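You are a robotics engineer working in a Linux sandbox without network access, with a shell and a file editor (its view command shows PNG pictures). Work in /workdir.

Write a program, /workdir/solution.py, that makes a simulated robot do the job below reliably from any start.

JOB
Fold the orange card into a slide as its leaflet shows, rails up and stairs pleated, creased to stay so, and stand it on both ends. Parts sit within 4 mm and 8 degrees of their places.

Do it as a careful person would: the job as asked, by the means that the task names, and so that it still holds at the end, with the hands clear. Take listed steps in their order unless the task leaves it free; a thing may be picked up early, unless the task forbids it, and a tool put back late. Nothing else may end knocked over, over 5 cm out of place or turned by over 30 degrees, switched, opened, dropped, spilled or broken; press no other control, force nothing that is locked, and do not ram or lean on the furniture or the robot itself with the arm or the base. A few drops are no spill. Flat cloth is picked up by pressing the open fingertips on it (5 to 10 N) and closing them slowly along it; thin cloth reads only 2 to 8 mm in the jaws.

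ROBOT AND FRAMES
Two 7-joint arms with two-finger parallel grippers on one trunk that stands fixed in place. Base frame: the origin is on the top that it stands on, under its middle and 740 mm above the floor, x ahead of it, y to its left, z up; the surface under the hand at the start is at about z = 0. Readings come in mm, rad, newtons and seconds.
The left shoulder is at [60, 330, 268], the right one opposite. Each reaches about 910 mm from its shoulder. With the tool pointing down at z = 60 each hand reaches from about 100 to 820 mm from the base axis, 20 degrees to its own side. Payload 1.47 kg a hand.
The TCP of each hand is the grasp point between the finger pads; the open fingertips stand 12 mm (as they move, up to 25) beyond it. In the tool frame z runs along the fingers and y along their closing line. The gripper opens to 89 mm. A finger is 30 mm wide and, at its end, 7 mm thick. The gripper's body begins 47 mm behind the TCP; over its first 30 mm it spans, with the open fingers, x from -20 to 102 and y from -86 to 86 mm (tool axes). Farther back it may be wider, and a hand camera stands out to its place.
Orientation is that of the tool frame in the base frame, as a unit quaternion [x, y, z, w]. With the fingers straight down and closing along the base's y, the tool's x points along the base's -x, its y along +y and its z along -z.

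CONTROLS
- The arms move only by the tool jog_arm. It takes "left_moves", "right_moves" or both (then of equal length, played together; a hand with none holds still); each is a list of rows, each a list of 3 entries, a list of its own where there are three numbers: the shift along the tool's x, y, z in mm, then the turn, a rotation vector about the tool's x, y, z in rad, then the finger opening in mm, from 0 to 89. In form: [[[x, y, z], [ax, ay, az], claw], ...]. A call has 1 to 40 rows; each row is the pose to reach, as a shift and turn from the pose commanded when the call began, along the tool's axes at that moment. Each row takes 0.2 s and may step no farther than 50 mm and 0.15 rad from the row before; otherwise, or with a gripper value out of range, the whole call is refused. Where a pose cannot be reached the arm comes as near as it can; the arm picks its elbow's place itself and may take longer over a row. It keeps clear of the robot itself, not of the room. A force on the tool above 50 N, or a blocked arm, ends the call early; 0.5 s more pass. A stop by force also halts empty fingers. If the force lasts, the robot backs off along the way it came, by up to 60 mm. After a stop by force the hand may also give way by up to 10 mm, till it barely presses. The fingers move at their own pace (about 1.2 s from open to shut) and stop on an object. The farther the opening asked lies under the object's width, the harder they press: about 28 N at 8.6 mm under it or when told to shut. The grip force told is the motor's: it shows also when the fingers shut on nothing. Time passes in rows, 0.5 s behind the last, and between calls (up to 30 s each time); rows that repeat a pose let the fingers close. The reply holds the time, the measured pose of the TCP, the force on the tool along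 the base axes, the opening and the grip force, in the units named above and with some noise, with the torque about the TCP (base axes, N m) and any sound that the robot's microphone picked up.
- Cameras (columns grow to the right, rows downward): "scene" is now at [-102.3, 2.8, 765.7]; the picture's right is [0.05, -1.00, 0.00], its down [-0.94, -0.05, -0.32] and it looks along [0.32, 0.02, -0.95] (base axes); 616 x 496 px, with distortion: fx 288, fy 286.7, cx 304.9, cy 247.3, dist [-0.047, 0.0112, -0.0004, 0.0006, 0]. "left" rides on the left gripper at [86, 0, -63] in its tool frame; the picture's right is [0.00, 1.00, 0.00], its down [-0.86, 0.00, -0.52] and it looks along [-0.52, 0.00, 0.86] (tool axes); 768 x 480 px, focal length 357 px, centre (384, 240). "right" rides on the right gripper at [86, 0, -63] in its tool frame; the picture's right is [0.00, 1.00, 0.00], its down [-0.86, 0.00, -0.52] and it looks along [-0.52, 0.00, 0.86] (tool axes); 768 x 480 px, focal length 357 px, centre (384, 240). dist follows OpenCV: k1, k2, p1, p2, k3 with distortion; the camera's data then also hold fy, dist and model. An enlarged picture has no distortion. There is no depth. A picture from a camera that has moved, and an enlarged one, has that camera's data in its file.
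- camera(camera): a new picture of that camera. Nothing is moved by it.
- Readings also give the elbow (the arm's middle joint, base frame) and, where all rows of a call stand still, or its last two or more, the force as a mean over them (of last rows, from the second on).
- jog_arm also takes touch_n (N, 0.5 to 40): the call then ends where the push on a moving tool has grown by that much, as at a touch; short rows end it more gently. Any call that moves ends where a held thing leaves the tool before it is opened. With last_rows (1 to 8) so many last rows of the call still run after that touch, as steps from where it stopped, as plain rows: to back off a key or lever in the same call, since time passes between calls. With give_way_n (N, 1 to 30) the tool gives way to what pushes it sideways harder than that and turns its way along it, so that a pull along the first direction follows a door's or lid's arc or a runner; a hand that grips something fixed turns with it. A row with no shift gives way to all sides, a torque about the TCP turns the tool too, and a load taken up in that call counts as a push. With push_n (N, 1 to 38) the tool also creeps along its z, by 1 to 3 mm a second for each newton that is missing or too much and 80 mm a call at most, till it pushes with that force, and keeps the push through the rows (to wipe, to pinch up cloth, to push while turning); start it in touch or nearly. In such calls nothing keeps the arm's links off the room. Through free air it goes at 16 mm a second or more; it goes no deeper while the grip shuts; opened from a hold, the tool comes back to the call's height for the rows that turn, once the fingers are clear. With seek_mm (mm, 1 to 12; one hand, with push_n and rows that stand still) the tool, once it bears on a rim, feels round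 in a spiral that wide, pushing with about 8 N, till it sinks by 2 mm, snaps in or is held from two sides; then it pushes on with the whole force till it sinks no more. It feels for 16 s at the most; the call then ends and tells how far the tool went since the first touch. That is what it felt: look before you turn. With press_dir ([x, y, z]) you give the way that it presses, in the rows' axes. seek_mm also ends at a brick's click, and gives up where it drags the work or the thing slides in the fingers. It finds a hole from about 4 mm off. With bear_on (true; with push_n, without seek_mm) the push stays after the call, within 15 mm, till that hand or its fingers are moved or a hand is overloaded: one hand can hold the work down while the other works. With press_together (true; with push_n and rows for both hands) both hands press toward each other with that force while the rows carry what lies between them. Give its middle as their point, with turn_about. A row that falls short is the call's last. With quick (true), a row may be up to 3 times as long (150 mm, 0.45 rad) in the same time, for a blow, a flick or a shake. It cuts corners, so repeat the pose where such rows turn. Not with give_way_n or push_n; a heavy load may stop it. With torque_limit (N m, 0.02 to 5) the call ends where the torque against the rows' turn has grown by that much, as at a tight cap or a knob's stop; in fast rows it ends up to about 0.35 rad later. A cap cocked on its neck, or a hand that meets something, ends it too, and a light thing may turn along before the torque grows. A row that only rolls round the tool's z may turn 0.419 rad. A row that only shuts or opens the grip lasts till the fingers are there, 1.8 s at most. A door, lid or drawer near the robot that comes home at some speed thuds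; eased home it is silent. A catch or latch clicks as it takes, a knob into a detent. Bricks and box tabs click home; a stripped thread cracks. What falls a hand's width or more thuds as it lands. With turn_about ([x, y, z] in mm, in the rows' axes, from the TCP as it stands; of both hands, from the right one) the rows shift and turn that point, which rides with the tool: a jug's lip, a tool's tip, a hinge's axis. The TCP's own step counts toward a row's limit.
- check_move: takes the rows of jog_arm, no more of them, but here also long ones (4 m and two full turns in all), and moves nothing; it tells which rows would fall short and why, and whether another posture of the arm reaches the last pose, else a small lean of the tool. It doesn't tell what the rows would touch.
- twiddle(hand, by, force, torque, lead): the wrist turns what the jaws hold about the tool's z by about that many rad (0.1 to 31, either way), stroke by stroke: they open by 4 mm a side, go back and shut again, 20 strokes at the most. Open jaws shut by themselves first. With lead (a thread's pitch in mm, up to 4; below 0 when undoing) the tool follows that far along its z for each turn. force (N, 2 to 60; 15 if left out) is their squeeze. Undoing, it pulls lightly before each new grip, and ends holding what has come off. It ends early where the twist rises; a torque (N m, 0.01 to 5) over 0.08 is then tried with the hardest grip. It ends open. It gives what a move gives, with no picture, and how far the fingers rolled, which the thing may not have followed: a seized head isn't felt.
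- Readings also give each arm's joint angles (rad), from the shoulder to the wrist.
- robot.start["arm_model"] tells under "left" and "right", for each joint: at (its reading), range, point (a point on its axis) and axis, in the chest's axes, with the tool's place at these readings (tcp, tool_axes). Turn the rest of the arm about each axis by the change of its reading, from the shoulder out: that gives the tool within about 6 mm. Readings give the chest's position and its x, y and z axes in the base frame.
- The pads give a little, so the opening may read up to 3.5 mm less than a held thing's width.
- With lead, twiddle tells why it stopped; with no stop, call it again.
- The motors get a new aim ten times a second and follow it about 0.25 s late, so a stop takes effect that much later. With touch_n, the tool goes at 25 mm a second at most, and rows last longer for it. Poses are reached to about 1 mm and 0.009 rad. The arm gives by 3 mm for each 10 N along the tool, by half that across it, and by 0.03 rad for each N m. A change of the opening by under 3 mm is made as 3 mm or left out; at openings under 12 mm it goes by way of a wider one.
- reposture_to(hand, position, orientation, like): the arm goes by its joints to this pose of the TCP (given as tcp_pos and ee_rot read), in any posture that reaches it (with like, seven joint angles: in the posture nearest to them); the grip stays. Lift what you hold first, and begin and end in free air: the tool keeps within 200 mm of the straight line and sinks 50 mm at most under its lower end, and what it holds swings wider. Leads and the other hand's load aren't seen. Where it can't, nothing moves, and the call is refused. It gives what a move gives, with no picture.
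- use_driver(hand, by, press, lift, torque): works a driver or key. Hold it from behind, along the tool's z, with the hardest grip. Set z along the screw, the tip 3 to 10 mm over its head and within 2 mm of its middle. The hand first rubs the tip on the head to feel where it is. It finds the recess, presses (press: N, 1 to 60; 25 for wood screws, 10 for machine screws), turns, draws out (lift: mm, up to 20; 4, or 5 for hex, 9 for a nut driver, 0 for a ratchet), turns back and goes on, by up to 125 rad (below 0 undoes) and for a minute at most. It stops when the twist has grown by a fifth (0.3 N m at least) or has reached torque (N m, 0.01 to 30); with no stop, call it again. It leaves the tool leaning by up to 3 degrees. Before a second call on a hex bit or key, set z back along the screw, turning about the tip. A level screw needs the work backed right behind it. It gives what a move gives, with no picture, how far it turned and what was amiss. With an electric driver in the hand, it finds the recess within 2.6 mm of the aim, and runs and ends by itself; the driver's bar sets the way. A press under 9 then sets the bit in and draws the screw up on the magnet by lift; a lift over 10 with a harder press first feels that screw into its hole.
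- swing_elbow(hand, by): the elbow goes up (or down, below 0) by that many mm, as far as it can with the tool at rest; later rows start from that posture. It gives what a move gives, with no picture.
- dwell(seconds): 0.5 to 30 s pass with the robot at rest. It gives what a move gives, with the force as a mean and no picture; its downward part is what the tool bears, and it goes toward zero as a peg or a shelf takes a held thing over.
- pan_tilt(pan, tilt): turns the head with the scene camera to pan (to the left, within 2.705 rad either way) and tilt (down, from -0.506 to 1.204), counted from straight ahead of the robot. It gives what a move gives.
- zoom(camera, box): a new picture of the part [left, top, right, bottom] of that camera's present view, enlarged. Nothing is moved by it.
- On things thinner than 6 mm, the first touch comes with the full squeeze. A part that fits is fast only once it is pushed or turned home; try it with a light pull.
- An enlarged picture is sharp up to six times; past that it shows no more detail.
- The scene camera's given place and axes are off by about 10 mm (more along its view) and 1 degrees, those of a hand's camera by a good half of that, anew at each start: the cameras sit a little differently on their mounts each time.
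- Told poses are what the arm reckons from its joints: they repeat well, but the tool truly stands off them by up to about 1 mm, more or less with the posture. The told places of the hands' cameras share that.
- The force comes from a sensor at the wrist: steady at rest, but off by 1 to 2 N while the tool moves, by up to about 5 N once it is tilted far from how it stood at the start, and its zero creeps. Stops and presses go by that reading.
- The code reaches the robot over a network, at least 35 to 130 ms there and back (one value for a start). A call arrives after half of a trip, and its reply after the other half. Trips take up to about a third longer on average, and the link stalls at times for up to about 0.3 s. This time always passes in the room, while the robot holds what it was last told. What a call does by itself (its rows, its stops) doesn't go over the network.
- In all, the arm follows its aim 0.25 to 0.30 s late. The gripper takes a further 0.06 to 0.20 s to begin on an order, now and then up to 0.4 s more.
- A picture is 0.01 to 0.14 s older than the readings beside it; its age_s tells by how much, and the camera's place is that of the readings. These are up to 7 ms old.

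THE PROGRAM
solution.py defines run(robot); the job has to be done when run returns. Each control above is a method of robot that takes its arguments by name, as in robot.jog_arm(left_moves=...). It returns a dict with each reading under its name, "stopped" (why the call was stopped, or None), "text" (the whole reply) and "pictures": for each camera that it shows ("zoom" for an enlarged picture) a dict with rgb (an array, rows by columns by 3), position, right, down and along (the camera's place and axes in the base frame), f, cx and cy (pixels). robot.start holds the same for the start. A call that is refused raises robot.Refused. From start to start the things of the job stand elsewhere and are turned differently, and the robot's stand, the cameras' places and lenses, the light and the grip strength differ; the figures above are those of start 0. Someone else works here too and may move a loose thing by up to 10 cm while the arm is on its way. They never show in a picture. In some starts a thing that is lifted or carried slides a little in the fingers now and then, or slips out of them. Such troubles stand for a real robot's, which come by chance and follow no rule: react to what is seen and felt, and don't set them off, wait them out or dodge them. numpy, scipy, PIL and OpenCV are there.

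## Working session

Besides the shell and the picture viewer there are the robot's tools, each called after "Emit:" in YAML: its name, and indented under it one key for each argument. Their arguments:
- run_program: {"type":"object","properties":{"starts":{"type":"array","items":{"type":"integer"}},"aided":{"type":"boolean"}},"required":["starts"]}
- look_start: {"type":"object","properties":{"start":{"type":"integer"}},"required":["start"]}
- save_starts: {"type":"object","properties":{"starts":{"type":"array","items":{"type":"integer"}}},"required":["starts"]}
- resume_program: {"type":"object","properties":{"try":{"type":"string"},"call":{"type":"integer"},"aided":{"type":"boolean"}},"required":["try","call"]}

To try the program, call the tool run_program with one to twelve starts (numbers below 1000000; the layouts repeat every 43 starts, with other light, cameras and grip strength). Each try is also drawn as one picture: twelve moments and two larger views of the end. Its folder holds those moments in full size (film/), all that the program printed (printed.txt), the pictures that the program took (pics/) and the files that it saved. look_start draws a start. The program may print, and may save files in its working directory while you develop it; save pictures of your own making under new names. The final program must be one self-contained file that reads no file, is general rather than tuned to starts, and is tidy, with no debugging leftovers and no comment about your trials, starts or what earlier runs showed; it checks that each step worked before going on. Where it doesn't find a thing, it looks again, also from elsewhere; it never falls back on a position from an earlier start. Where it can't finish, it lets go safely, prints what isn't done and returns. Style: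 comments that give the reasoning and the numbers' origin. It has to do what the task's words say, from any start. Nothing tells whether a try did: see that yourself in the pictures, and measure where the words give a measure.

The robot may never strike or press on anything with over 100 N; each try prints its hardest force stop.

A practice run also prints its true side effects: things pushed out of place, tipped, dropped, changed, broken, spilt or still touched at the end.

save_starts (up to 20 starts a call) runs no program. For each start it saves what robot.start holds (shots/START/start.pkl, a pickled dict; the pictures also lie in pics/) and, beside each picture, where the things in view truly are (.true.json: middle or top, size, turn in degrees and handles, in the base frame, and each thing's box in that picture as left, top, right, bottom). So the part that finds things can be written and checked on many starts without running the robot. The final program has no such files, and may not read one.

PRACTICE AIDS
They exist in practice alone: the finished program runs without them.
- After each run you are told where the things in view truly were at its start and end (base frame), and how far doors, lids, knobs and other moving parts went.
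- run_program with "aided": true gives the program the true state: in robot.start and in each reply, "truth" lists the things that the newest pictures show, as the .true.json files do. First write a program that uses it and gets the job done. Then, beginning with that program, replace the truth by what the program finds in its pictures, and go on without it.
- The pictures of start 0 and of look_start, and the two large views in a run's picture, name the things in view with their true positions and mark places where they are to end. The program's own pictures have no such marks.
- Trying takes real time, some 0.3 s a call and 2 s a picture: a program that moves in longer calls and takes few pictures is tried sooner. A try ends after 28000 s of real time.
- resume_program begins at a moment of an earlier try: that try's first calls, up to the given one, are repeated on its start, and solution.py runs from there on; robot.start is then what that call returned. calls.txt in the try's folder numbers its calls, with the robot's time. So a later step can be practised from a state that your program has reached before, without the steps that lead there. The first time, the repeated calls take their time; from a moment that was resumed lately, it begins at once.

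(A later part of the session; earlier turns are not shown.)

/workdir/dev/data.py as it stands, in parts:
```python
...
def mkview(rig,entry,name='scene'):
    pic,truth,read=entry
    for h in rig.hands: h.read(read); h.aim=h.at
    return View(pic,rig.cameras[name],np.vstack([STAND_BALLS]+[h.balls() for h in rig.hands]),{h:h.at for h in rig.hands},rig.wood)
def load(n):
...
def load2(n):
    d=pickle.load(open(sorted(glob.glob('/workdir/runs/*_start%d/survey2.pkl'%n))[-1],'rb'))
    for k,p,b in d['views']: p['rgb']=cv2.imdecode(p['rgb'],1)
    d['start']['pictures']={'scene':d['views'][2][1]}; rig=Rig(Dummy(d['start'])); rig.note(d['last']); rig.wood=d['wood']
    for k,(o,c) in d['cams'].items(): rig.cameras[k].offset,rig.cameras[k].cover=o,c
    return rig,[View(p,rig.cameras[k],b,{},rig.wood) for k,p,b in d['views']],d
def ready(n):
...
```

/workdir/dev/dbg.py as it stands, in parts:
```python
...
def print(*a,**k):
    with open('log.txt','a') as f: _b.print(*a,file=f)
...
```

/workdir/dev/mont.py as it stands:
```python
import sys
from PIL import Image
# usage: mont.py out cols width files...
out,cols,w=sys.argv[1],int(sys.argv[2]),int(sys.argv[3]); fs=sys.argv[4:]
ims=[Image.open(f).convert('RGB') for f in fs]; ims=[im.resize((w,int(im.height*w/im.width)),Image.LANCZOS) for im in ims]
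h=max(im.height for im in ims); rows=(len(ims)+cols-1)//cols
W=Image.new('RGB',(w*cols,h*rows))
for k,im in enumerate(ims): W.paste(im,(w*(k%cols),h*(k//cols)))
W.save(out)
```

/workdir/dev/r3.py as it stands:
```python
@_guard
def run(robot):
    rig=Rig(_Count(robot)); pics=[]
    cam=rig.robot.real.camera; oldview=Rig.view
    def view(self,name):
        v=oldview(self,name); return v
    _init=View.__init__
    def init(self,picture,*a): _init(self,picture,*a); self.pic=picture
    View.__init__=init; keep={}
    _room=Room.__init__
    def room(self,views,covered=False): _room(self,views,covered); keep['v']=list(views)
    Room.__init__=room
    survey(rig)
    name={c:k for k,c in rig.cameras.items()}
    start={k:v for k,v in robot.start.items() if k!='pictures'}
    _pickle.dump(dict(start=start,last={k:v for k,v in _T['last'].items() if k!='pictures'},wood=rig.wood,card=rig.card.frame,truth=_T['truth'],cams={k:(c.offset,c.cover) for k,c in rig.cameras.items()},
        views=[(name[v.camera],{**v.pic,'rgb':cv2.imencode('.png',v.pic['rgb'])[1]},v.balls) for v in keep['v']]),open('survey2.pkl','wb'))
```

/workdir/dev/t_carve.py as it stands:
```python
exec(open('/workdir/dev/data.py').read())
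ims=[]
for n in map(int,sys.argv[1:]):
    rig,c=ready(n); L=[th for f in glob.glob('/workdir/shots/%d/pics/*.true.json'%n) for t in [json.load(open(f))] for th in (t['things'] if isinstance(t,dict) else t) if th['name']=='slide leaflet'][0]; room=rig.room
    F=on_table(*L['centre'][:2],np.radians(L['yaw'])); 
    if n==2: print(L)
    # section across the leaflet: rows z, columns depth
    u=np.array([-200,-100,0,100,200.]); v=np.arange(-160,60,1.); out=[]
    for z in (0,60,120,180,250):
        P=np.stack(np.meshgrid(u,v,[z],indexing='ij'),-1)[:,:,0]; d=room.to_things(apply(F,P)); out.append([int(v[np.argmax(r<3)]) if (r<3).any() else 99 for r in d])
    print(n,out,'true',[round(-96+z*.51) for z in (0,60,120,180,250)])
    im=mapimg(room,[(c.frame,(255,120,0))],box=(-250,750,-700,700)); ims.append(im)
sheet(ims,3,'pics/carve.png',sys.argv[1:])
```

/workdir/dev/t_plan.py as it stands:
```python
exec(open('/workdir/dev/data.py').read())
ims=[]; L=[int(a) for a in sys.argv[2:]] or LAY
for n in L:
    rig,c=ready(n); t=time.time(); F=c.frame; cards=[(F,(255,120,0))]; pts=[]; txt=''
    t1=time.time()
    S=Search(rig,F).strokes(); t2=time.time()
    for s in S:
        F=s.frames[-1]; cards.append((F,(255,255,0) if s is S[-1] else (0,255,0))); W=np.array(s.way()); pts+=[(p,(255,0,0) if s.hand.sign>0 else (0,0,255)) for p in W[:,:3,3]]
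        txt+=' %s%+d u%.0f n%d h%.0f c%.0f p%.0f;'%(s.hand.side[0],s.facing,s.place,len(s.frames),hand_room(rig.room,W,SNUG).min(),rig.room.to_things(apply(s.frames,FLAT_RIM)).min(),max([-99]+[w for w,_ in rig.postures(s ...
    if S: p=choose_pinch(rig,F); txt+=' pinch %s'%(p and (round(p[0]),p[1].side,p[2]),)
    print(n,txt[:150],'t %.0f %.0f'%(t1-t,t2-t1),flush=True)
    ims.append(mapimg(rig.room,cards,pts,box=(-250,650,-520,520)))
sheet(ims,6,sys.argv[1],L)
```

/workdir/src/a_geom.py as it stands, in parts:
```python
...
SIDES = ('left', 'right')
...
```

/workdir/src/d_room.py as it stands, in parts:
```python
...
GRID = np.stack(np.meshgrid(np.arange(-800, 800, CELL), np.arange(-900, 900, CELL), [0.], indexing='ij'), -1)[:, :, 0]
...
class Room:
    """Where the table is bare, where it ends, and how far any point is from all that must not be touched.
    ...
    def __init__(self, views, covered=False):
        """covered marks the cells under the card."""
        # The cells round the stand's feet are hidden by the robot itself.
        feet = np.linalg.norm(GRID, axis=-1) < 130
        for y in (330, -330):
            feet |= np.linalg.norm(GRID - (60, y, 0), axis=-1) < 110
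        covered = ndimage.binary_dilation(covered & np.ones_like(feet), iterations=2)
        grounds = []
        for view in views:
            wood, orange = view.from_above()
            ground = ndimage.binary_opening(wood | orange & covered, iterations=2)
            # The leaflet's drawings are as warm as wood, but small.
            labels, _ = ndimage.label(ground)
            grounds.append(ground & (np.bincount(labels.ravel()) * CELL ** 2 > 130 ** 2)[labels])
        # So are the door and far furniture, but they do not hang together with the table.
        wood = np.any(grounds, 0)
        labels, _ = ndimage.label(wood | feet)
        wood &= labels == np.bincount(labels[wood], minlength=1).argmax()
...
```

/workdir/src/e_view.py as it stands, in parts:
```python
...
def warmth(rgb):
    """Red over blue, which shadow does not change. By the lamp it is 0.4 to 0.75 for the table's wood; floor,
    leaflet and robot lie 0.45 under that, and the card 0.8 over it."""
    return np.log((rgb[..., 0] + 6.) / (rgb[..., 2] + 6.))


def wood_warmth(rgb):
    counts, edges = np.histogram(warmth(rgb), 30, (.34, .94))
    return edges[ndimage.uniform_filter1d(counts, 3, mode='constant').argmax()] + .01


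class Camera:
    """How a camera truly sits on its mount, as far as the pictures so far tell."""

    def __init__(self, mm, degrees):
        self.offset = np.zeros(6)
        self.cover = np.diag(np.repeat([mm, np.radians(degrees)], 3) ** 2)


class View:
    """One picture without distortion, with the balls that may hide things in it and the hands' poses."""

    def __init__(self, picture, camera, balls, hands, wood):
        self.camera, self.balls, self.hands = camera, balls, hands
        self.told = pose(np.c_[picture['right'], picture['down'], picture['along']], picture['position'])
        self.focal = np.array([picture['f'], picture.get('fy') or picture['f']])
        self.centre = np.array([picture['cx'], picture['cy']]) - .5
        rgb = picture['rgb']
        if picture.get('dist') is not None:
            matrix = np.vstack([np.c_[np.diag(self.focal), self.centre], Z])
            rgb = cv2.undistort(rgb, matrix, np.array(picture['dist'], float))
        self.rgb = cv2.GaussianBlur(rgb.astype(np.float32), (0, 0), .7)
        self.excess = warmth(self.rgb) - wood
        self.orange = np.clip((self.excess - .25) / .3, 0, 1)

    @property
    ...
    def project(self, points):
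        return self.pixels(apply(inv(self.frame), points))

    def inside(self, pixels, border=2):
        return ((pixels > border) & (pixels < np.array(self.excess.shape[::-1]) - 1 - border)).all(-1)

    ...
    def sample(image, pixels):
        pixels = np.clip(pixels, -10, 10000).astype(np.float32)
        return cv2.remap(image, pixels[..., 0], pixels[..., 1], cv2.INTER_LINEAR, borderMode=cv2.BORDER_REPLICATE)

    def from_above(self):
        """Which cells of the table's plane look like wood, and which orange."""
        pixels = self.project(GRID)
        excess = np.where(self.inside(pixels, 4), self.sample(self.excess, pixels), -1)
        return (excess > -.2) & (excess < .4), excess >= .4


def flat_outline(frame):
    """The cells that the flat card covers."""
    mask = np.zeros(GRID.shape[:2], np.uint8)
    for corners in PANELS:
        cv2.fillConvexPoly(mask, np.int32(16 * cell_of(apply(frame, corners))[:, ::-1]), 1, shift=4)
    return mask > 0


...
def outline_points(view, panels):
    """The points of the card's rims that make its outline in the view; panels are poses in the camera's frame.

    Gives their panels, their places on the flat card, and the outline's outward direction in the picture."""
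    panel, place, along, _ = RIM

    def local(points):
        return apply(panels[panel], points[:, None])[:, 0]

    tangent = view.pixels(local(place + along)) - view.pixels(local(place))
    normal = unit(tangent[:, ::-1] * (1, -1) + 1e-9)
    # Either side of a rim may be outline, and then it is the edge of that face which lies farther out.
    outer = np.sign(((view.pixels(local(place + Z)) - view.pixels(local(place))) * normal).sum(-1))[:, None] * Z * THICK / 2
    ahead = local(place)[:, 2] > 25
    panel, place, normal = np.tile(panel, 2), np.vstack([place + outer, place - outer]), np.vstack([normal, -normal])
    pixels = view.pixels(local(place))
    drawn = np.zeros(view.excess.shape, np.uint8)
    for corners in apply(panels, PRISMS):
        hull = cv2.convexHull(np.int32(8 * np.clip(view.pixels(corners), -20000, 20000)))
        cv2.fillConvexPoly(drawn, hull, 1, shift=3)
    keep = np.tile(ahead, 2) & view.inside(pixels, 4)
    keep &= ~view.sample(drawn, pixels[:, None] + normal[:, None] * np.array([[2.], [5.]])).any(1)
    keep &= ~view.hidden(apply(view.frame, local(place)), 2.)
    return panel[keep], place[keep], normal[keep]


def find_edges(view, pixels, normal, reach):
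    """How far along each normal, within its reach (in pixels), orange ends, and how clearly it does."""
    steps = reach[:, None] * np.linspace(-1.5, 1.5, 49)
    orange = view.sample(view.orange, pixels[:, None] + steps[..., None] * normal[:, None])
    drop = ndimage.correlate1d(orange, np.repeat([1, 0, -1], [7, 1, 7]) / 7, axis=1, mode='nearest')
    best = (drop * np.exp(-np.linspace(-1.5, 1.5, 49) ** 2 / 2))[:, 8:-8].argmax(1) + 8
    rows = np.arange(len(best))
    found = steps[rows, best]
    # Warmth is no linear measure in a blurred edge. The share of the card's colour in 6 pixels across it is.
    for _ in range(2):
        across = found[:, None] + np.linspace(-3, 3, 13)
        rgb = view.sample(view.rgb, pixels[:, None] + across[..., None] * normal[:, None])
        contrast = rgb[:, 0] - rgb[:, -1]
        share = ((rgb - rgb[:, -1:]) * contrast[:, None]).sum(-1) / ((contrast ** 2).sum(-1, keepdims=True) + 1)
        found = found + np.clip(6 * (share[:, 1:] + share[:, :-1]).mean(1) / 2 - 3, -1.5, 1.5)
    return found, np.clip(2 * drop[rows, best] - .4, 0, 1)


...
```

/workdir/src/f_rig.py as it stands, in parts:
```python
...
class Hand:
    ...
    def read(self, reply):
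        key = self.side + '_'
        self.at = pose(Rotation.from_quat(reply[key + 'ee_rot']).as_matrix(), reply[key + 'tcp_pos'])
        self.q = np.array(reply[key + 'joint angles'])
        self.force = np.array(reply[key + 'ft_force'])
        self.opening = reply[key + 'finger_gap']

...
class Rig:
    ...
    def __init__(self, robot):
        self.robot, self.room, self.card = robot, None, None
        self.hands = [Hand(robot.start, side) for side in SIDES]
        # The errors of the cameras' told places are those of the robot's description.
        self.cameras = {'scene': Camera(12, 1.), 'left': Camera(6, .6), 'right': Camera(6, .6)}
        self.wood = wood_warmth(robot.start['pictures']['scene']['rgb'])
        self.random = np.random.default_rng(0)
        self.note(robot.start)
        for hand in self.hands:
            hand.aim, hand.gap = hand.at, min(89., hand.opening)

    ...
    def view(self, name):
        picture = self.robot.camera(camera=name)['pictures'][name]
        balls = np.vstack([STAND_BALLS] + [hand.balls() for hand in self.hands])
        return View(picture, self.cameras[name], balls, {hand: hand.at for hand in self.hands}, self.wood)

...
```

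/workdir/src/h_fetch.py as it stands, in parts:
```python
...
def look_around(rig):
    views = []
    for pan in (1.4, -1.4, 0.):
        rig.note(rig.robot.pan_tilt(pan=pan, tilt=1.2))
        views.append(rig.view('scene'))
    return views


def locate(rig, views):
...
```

View /workdir/pics/m.png

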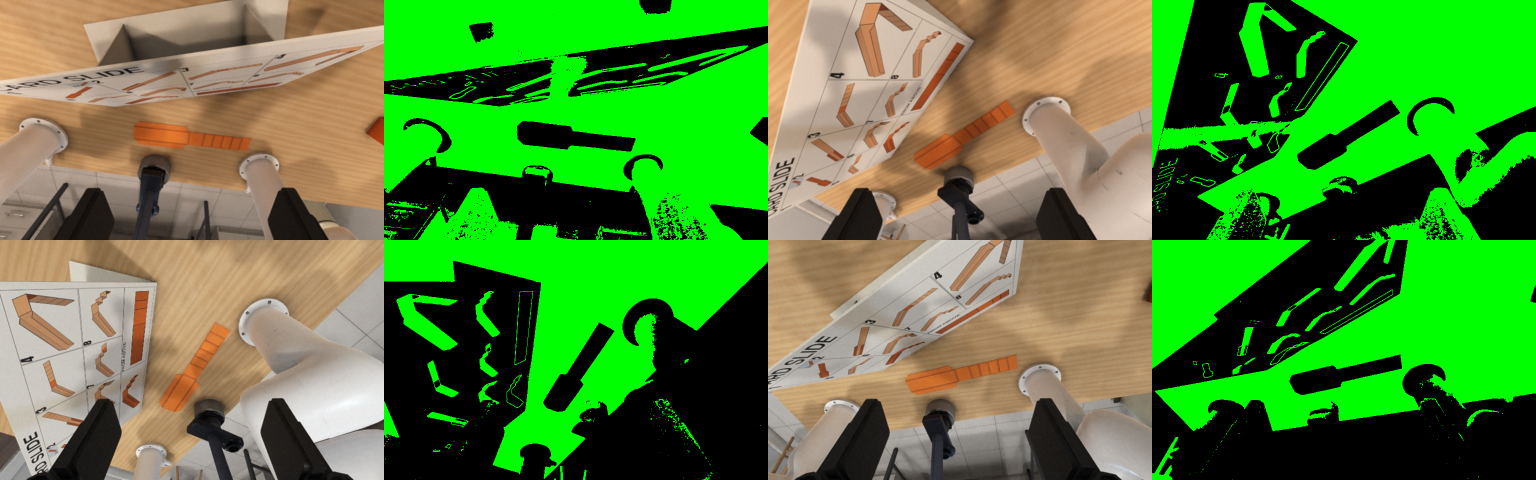

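```bash
cd /workdir; export OMP_NUM_THREADS=1; python3 - <<'E'
s=open('src/e_view.py').read()
s=s.replace('''    """Red over blue, which shadow does not change. By the lamp it is 0.4 to 0.75 for the table's wood; floor,
    leaflet and robot lie 0.45 under that, and the card 0.8 over it."""''','''    """Red over blue, which shadow does not change. By lamp and camera it is 0.4 to 0.75 for the table's wood; floor,
    leaflet and robot lie 0.25 to 0.45 under that, and the card 0.8 over it."""''')
s=s.replace('''def wood_warmth(rgb):
    counts, edges = np.histogram(warmth(rgb), 30, (.34, .94))
    return edges[ndimage.uniform_filter1d(counts, 3, mode='constant').argmax()] + .01
''','''def commonest(values, low, high):
    counts, edges = np.histogram(values, np.arange(low, high, .02))
    return edges[ndimage.uniform_filter1d(counts, 3, mode='constant').argmax()] + .01
''')
s=s.replace('''    """How a camera truly sits on its mount, as far as the pictures so far tell."""

    def __init__(self, mm, degrees):
        self.offset = np.zeros(6)
''','''    """How a camera truly sits on its mount, as far as the pictures so far tell, and how warm wood looks to it."""

    def __init__(self, mm, degrees, wood=None):
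        self.offset, self.wood = np.zeros(6), wood
''')
s=s.replace("def __init__(self, picture, camera, balls, hands, wood):","def __init__(self, picture, camera, balls, hands):")
s=s.replace('''        self.excess = warmth(self.rgb) - wood
        self.orange = np.clip((self.excess - .25) / .3, 0, 1)
''','''        self.warmth = warmth(self.rgb)
''')
s=s.replace("np.array(self.excess.shape[::-1])","np.array(self.warmth.shape[::-1])").replace("np.zeros(view.excess.shape, np.uint8)","np.zeros(view.warmth.shape, np.uint8)")
s=s.replace('''    def from_above(self):
        """Which cells of the table's plane look like wood, and which orange."""
        pixels = self.project(GRID)
        excess = np.where(self.inside(pixels, 4), self.sample(self.excess, pixels), -1)
        return (excess > -.2) & (excess < .4), excess >= .4
''','''    def from_above(self):
        """The warmth of each cell of the table's plane."""
        pixels = self.project(GRID)
        return np.where(self.inside(pixels, 4), self.sample(self.warmth, pixels), -9)

    def wood_and_orange(self):
        excess = self.from_above() - self.camera.wood
        return (excess > -.14) & (excess < .4), excess >= .4
''')
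s=s.replace("wood, orange = view.from_above()","wood, orange = view.wood_and_orange()")
s=s.replace('''    orange = view.sample(view.orange, pixels[:, None] + steps[..., None] * normal[:, None])
''','''    excess = view.sample(view.warmth, pixels[:, None] + steps[..., None] * normal[:, None]) - view.camera.wood
    orange = np.clip((excess - .25) / .3, 0, 1)
''')
open('src/e_view.py','w').write(s)
s=open('src/d_room.py').read()
s=s.replace("wood, orange = view.from_above()","wood, orange = view.wood_and_orange()")
open('src/d_room.py','w').write(s)
s=open('src/f_rig.py').read()
s=s.replace('''        self.cameras = {'scene': Camera(12, 1.), 'left': Camera(6, .6), 'right': Camera(6, .6)}
        self.wood = wood_warmth(robot.start['pictures']['scene']['rgb'])
''','''        self.cameras = {'scene': Camera(12, 1.), 'left': Camera(6, .6), 'right': Camera(6, .6)}
        self.cameras['scene'].wood = commonest(warmth(robot.start['pictures']['scene']['rgb']), .34, .95)
''')
s=s.replace("{hand: hand.at for hand in self.hands}, self.wood)","{hand: hand.at for hand in self.hands})")
open('src/f_rig.py','w').write(s)
s=open('src/e_view.py').read()
s=s.replace("def __init__(self, mm, degrees, wood=None):\n        self.offset, self.wood = np.zeros(6), wood","def __init__(self, mm, degrees):\n        self.offset, self.wood = np.zeros(6), None")
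open('src/e_view.py','w').write(s)
s=open('src/h_fetch.py').read()
s=s.replace('''    views.append(rig.view('scene'))
    before, after''','''    views.append(rig.view('scene'))
    # Each camera has its own colour cast.
    rig.cameras[hand.side].wood = commonest([view.from_above()[rig.room.bare] for view in views[1:-1]], .1, 1.1)
    before, after''')
open('src/h_fetch.py','w').write(s)
s=open('dev/data.py').read()
s=s.replace(",{h:h.at for h in rig.hands},rig.wood)",",{h:h.at for h in rig.hands})").replace("; rig.wood=d['wood']","; rig.cameras['scene'].wood=d['wood']")
s=s.replace("    return rig,[View(p,rig.cameras[k],b,{},rig.wood) for k,p,b in d['views']],d","""    views=[View(p,rig.cameras[k],b,{}) for k,p,b in d['views']]; bare=Room(views[:6],flat_outline(d['card'])).bare
    for k in SIDES: rig.cameras[k].wood=commonest([v.from_above()[bare] for v in views if v.camera is rig.cameras[k]],.1,1.1)
    return rig,views,d""")
open('dev/data.py','w').write(s)
s=open('dev/r3.py').read()
s=s.replace("wood=rig.wood","wood=rig.cameras['scene'].wood")
open('dev/r3.py','w').write(s)
E
cat > /tmp/t.py <<'E'
exec(open('/workdir/dev/data.py').read())
for n in (2,11,12,16,24,31):
    rig,views,d=load2(n); room=Room(views[:6],flat_outline(d['card'])); known=ndimage.binary_erosion(room.bare&~flat_outline(d['card']),iterations=5); o=[]
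    for cam in rig.cameras.values():
        e=np.concatenate([v.from_above()[known]-cam.wood for v in views[3:] if v.camera is cam]); h=np.histogram(e,np.arange(-.5,.31,.05))[0]
        print(n,'%.2f'%cam.wood,(h*1000//h.sum()).tolist())
E
python3 /tmp/t.py; python3 dev/t_carve.py 2 11 12 16 24 31 | tail -6
```

```text
2 0.53 [38, 19, 10, 5, 4, 3, 4, 6, 146, 436, 278, 38, 3, 1, 1, 1]
2 0.51 [26, 94, 38, 47, 23, 12, 7, 6, 23, 275, 293, 131, 15, 1, 0, 0]
2 0.45 [25, 60, 60, 58, 33, 24, 9, 6, 17, 249, 348, 96, 6, 1, 0, 0]
11 0.53 [27, 13, 8, 5, 4, 4, 5, 7, 80, 406, 406, 20, 2, 2, 1, 1]
11 0.53 [72, 59, 57, 39, 23, 11, 6, 5, 62, 317, 282, 56, 2, 0, 0, 0]
11 0.53 [39, 114, 64, 44, 35, 18, 7, 6, 22, 243, 318, 78, 4, 0, 0, 0]
12 0.69 [28, 16, 7, 4, 3, 4, 4, 22, 184, 379, 286, 49, 3, 1, 1, 1]
12 0.47 [20, 122, 63, 53, 37, 18, 10, 7, 14, 195, 246, 165, 39, 2, 0, 0]
12 0.55 [28, 101, 76, 62, 38, 24, 10, 6, 28, 246, 262, 99, 11, 1, 1, 0]
16 0.61 [27, 24, 13, 6, 3, 3, 3, 7, 62, 286, 356, 172, 29, 1, 0, 0]
16 0.65 [91, 60, 63, 83, 31, 13, 7, 8, 60, 234, 206, 115, 20, 2, 0, 0]
16 0.57 [32, 107, 69, 69, 40, 23, 9, 8, 25, 206, 249, 128, 25, 3, 0, 0]
24 0.45 [28, 13, 8, 6, 4, 4, 4, 5, 63, 346, 394, 108, 5, 2, 1, 1]
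24 0.67 [116, 44, 52, 44, 25, 10, 7, 7, 51, 288, 269, 69, 8, 1, 1, 1]
24 0.51 [116, 73, 63, 49, 36, 26, 8, 5, 35, 233, 278, 65, 5, 1, 0, 0]
31 0.65 [27, 18, 11, 5, 3, 3, 4, 5, 74, 353, 383, 100, 4, 1, 0, 0]
31 0.57 [93, 64, 50, 57, 28, 12, 7, 6, 48, 245, 279, 90, 11, 2, 0, 0]
31 0.49 [57, 100, 47, 55, 41, 17, 8, 7, 40, 262, 286, 67, 6, 0, 0, 0]
2 [[-92, -94, -95, -96, -94], [-79, -81, -83, -79, -82], [-46, -48, -50, -48, -49], [-44, -13, -10, -11, -14], [2, 17, 32, 31, 33]] true [-96, -65, -35, -4, 32]
11 [[-92, -94, -95, -93, -95], [-81, -82, -84, -83, -78], [-49, -51, -51, -52, -47], [-8, -16, -17, -12, -12], [33, 27, 27, 30, 10]] true [-96, -65, -35, -4, 32]
12 [[-92, -92, -95, -95, -95], [-80, -83, -86, -85, -83], [-50, -56, -56, -55, -52], [-12, -20, -26, -25, -13], [34, 16, 14, 21, 29]] true [-96, -65, -35, -4, 32]
16 [[-92, -93, -94, -95, -94], [-81, -88, -89, -90, -84], [-49, -66, -67, -67, -55], [-15, -40, -41, -42, -14], [-9, 3, -11, -11, 28]] true [-96, -65, -35, -4, 32]
24 [[-95, -95, -96, -95, -94], [-81, -86, -87, -85, -84], [-49, -64, -61, -62, -50], [-13, -32, -32, -33, -9], [32, 6, 0, 6, 26]] true [-96, -65, -35, -4, 32]
31 [[-95, -94, -95, -91, -92], [-80, -85, -86, -87, -82], [-47, -62, -58, -58, -56], [-37, -29, -30, -30, -14], [1, -14, -1, 0, 33]] true [-96, -65, -35, -4, 32]
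```

View /workdir/pics/carve.png

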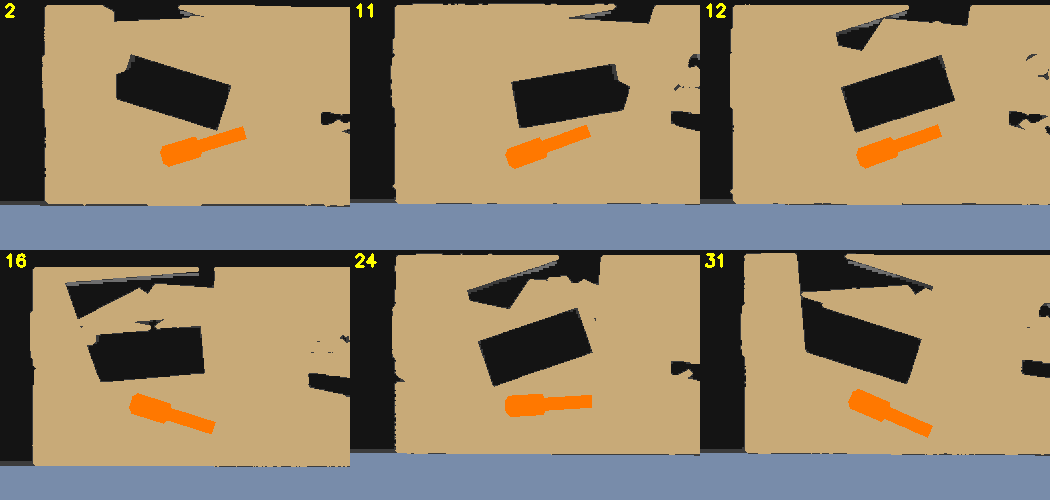

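```bash
cd /workdir; export OMP_NUM_THREADS=1; (timeout 500 python3 dev/t_plan.py pics/planA.png 2 11 12 > /tmp/a.txt 2>&1 &  timeout 500 python3 dev/t_plan.py pics/planB.png 16 24 31 > /tmp/b.txt 2>&1; wait); cat /tmp/a.txt /tmp/b.txt | cut -c1-200; python3 dev/mont.py pics/m.png 1 1560 pics/planA.png pics/planB.png
```

```text
N6125 H13 C1299 2  r+1 u171 n27 h19 c20 p24; pinch (50, 'left', -1) t 0 2
N12999 H27 C1355 11  r+1 u171 n25 h16 c20 p20; pinch (51, 'left', -1) t 0 4
N53513 H62 C1964 12  l-1 u171 n30 h14 c9 p14; pinch (51, 'left', -1) t 0 13
N49269 H82 C4022 16  l+1 u310 n11 h27 c12 p35; l+1 u335 n33 h14 c19 p26; l+1 u171 n23 h15 c16 p9; pinch (51, 'left', -1) t 0 23
N175684 H252 C3386 24  l+1 u210 n25 h22 c6 p31; r-1 u171 n49 h19 c27 p2; pinch (47, 'right', 1) t 0 50
N21878 H51 C2174 31  l+1 u245 n4 h21 c23 p29; r-1 u171 n25 h16 c15 p16; pinch (43, 'left', -1) t 0 9
```

View /workdir/pics/m.png

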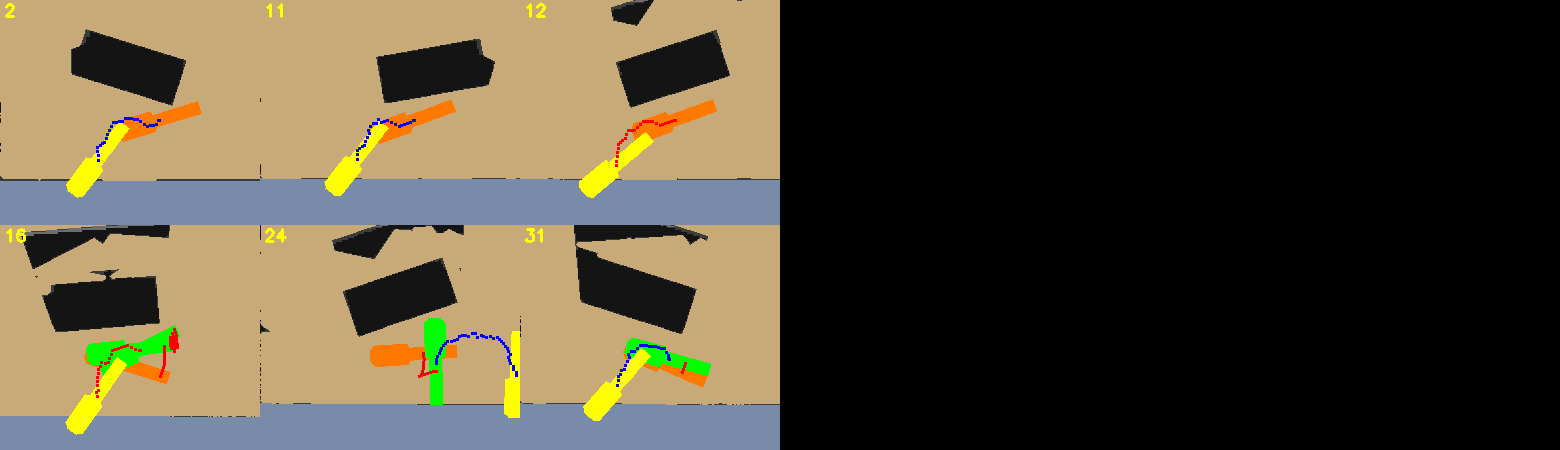

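```bash
cd /workdir && wc -l src/*.py dev/*.py
```

```text
   103 src/a_geom.py
    50 src/b_card.py
   114 src/c_arm.py
    92 src/d_room.py
   219 src/e_view.py
   217 src/f_rig.py
   180 src/g_plan.py
   164 src/h_fetch.py
   252 src/i_fold.py
    62 src/j_stand.py
    39 dev/chain.py
    85 dev/data.py
   117 dev/dbg.py
    17 dev/e1.py
    28 dev/e10.py
    20 dev/e11.py
    17 dev/e12.py
    22 dev/e13.py
    16 dev/e14.py
    17 dev/e15.py
    15 dev/e16.py
    16 dev/e17.py
    21 dev/e18.py
    18 dev/e2.py
    29 dev/e3.py
    22 dev/e4.py
    23 dev/e5.py
    19 dev/e6.py
    29 dev/e7.py
    20 dev/e8.py
    21 dev/e9.py
    35 dev/f0.py
    15 dev/grid.py
    36 dev/kin0.py
    89 dev/lib0.py
     1 dev/model26.py
     9 dev/mont.py
    20 dev/pick26.py
     7 dev/r1.py
     6 dev/r2.py
    17 dev/r3.py
    20 dev/s1.py
    24 dev/s2.py
    12 dev/s3.py
    13 dev/t_carve.py
     4 dev/t_dbg.py
     7 dev/t_maps.py
    13 dev/t_plan.py
    11 dev/t_post.py
    37 dev/t_reach.py
    11 dev/t_side.py
    32 dev/t_stage.py
    16 dev/t_stage2.py
  2499 total
```

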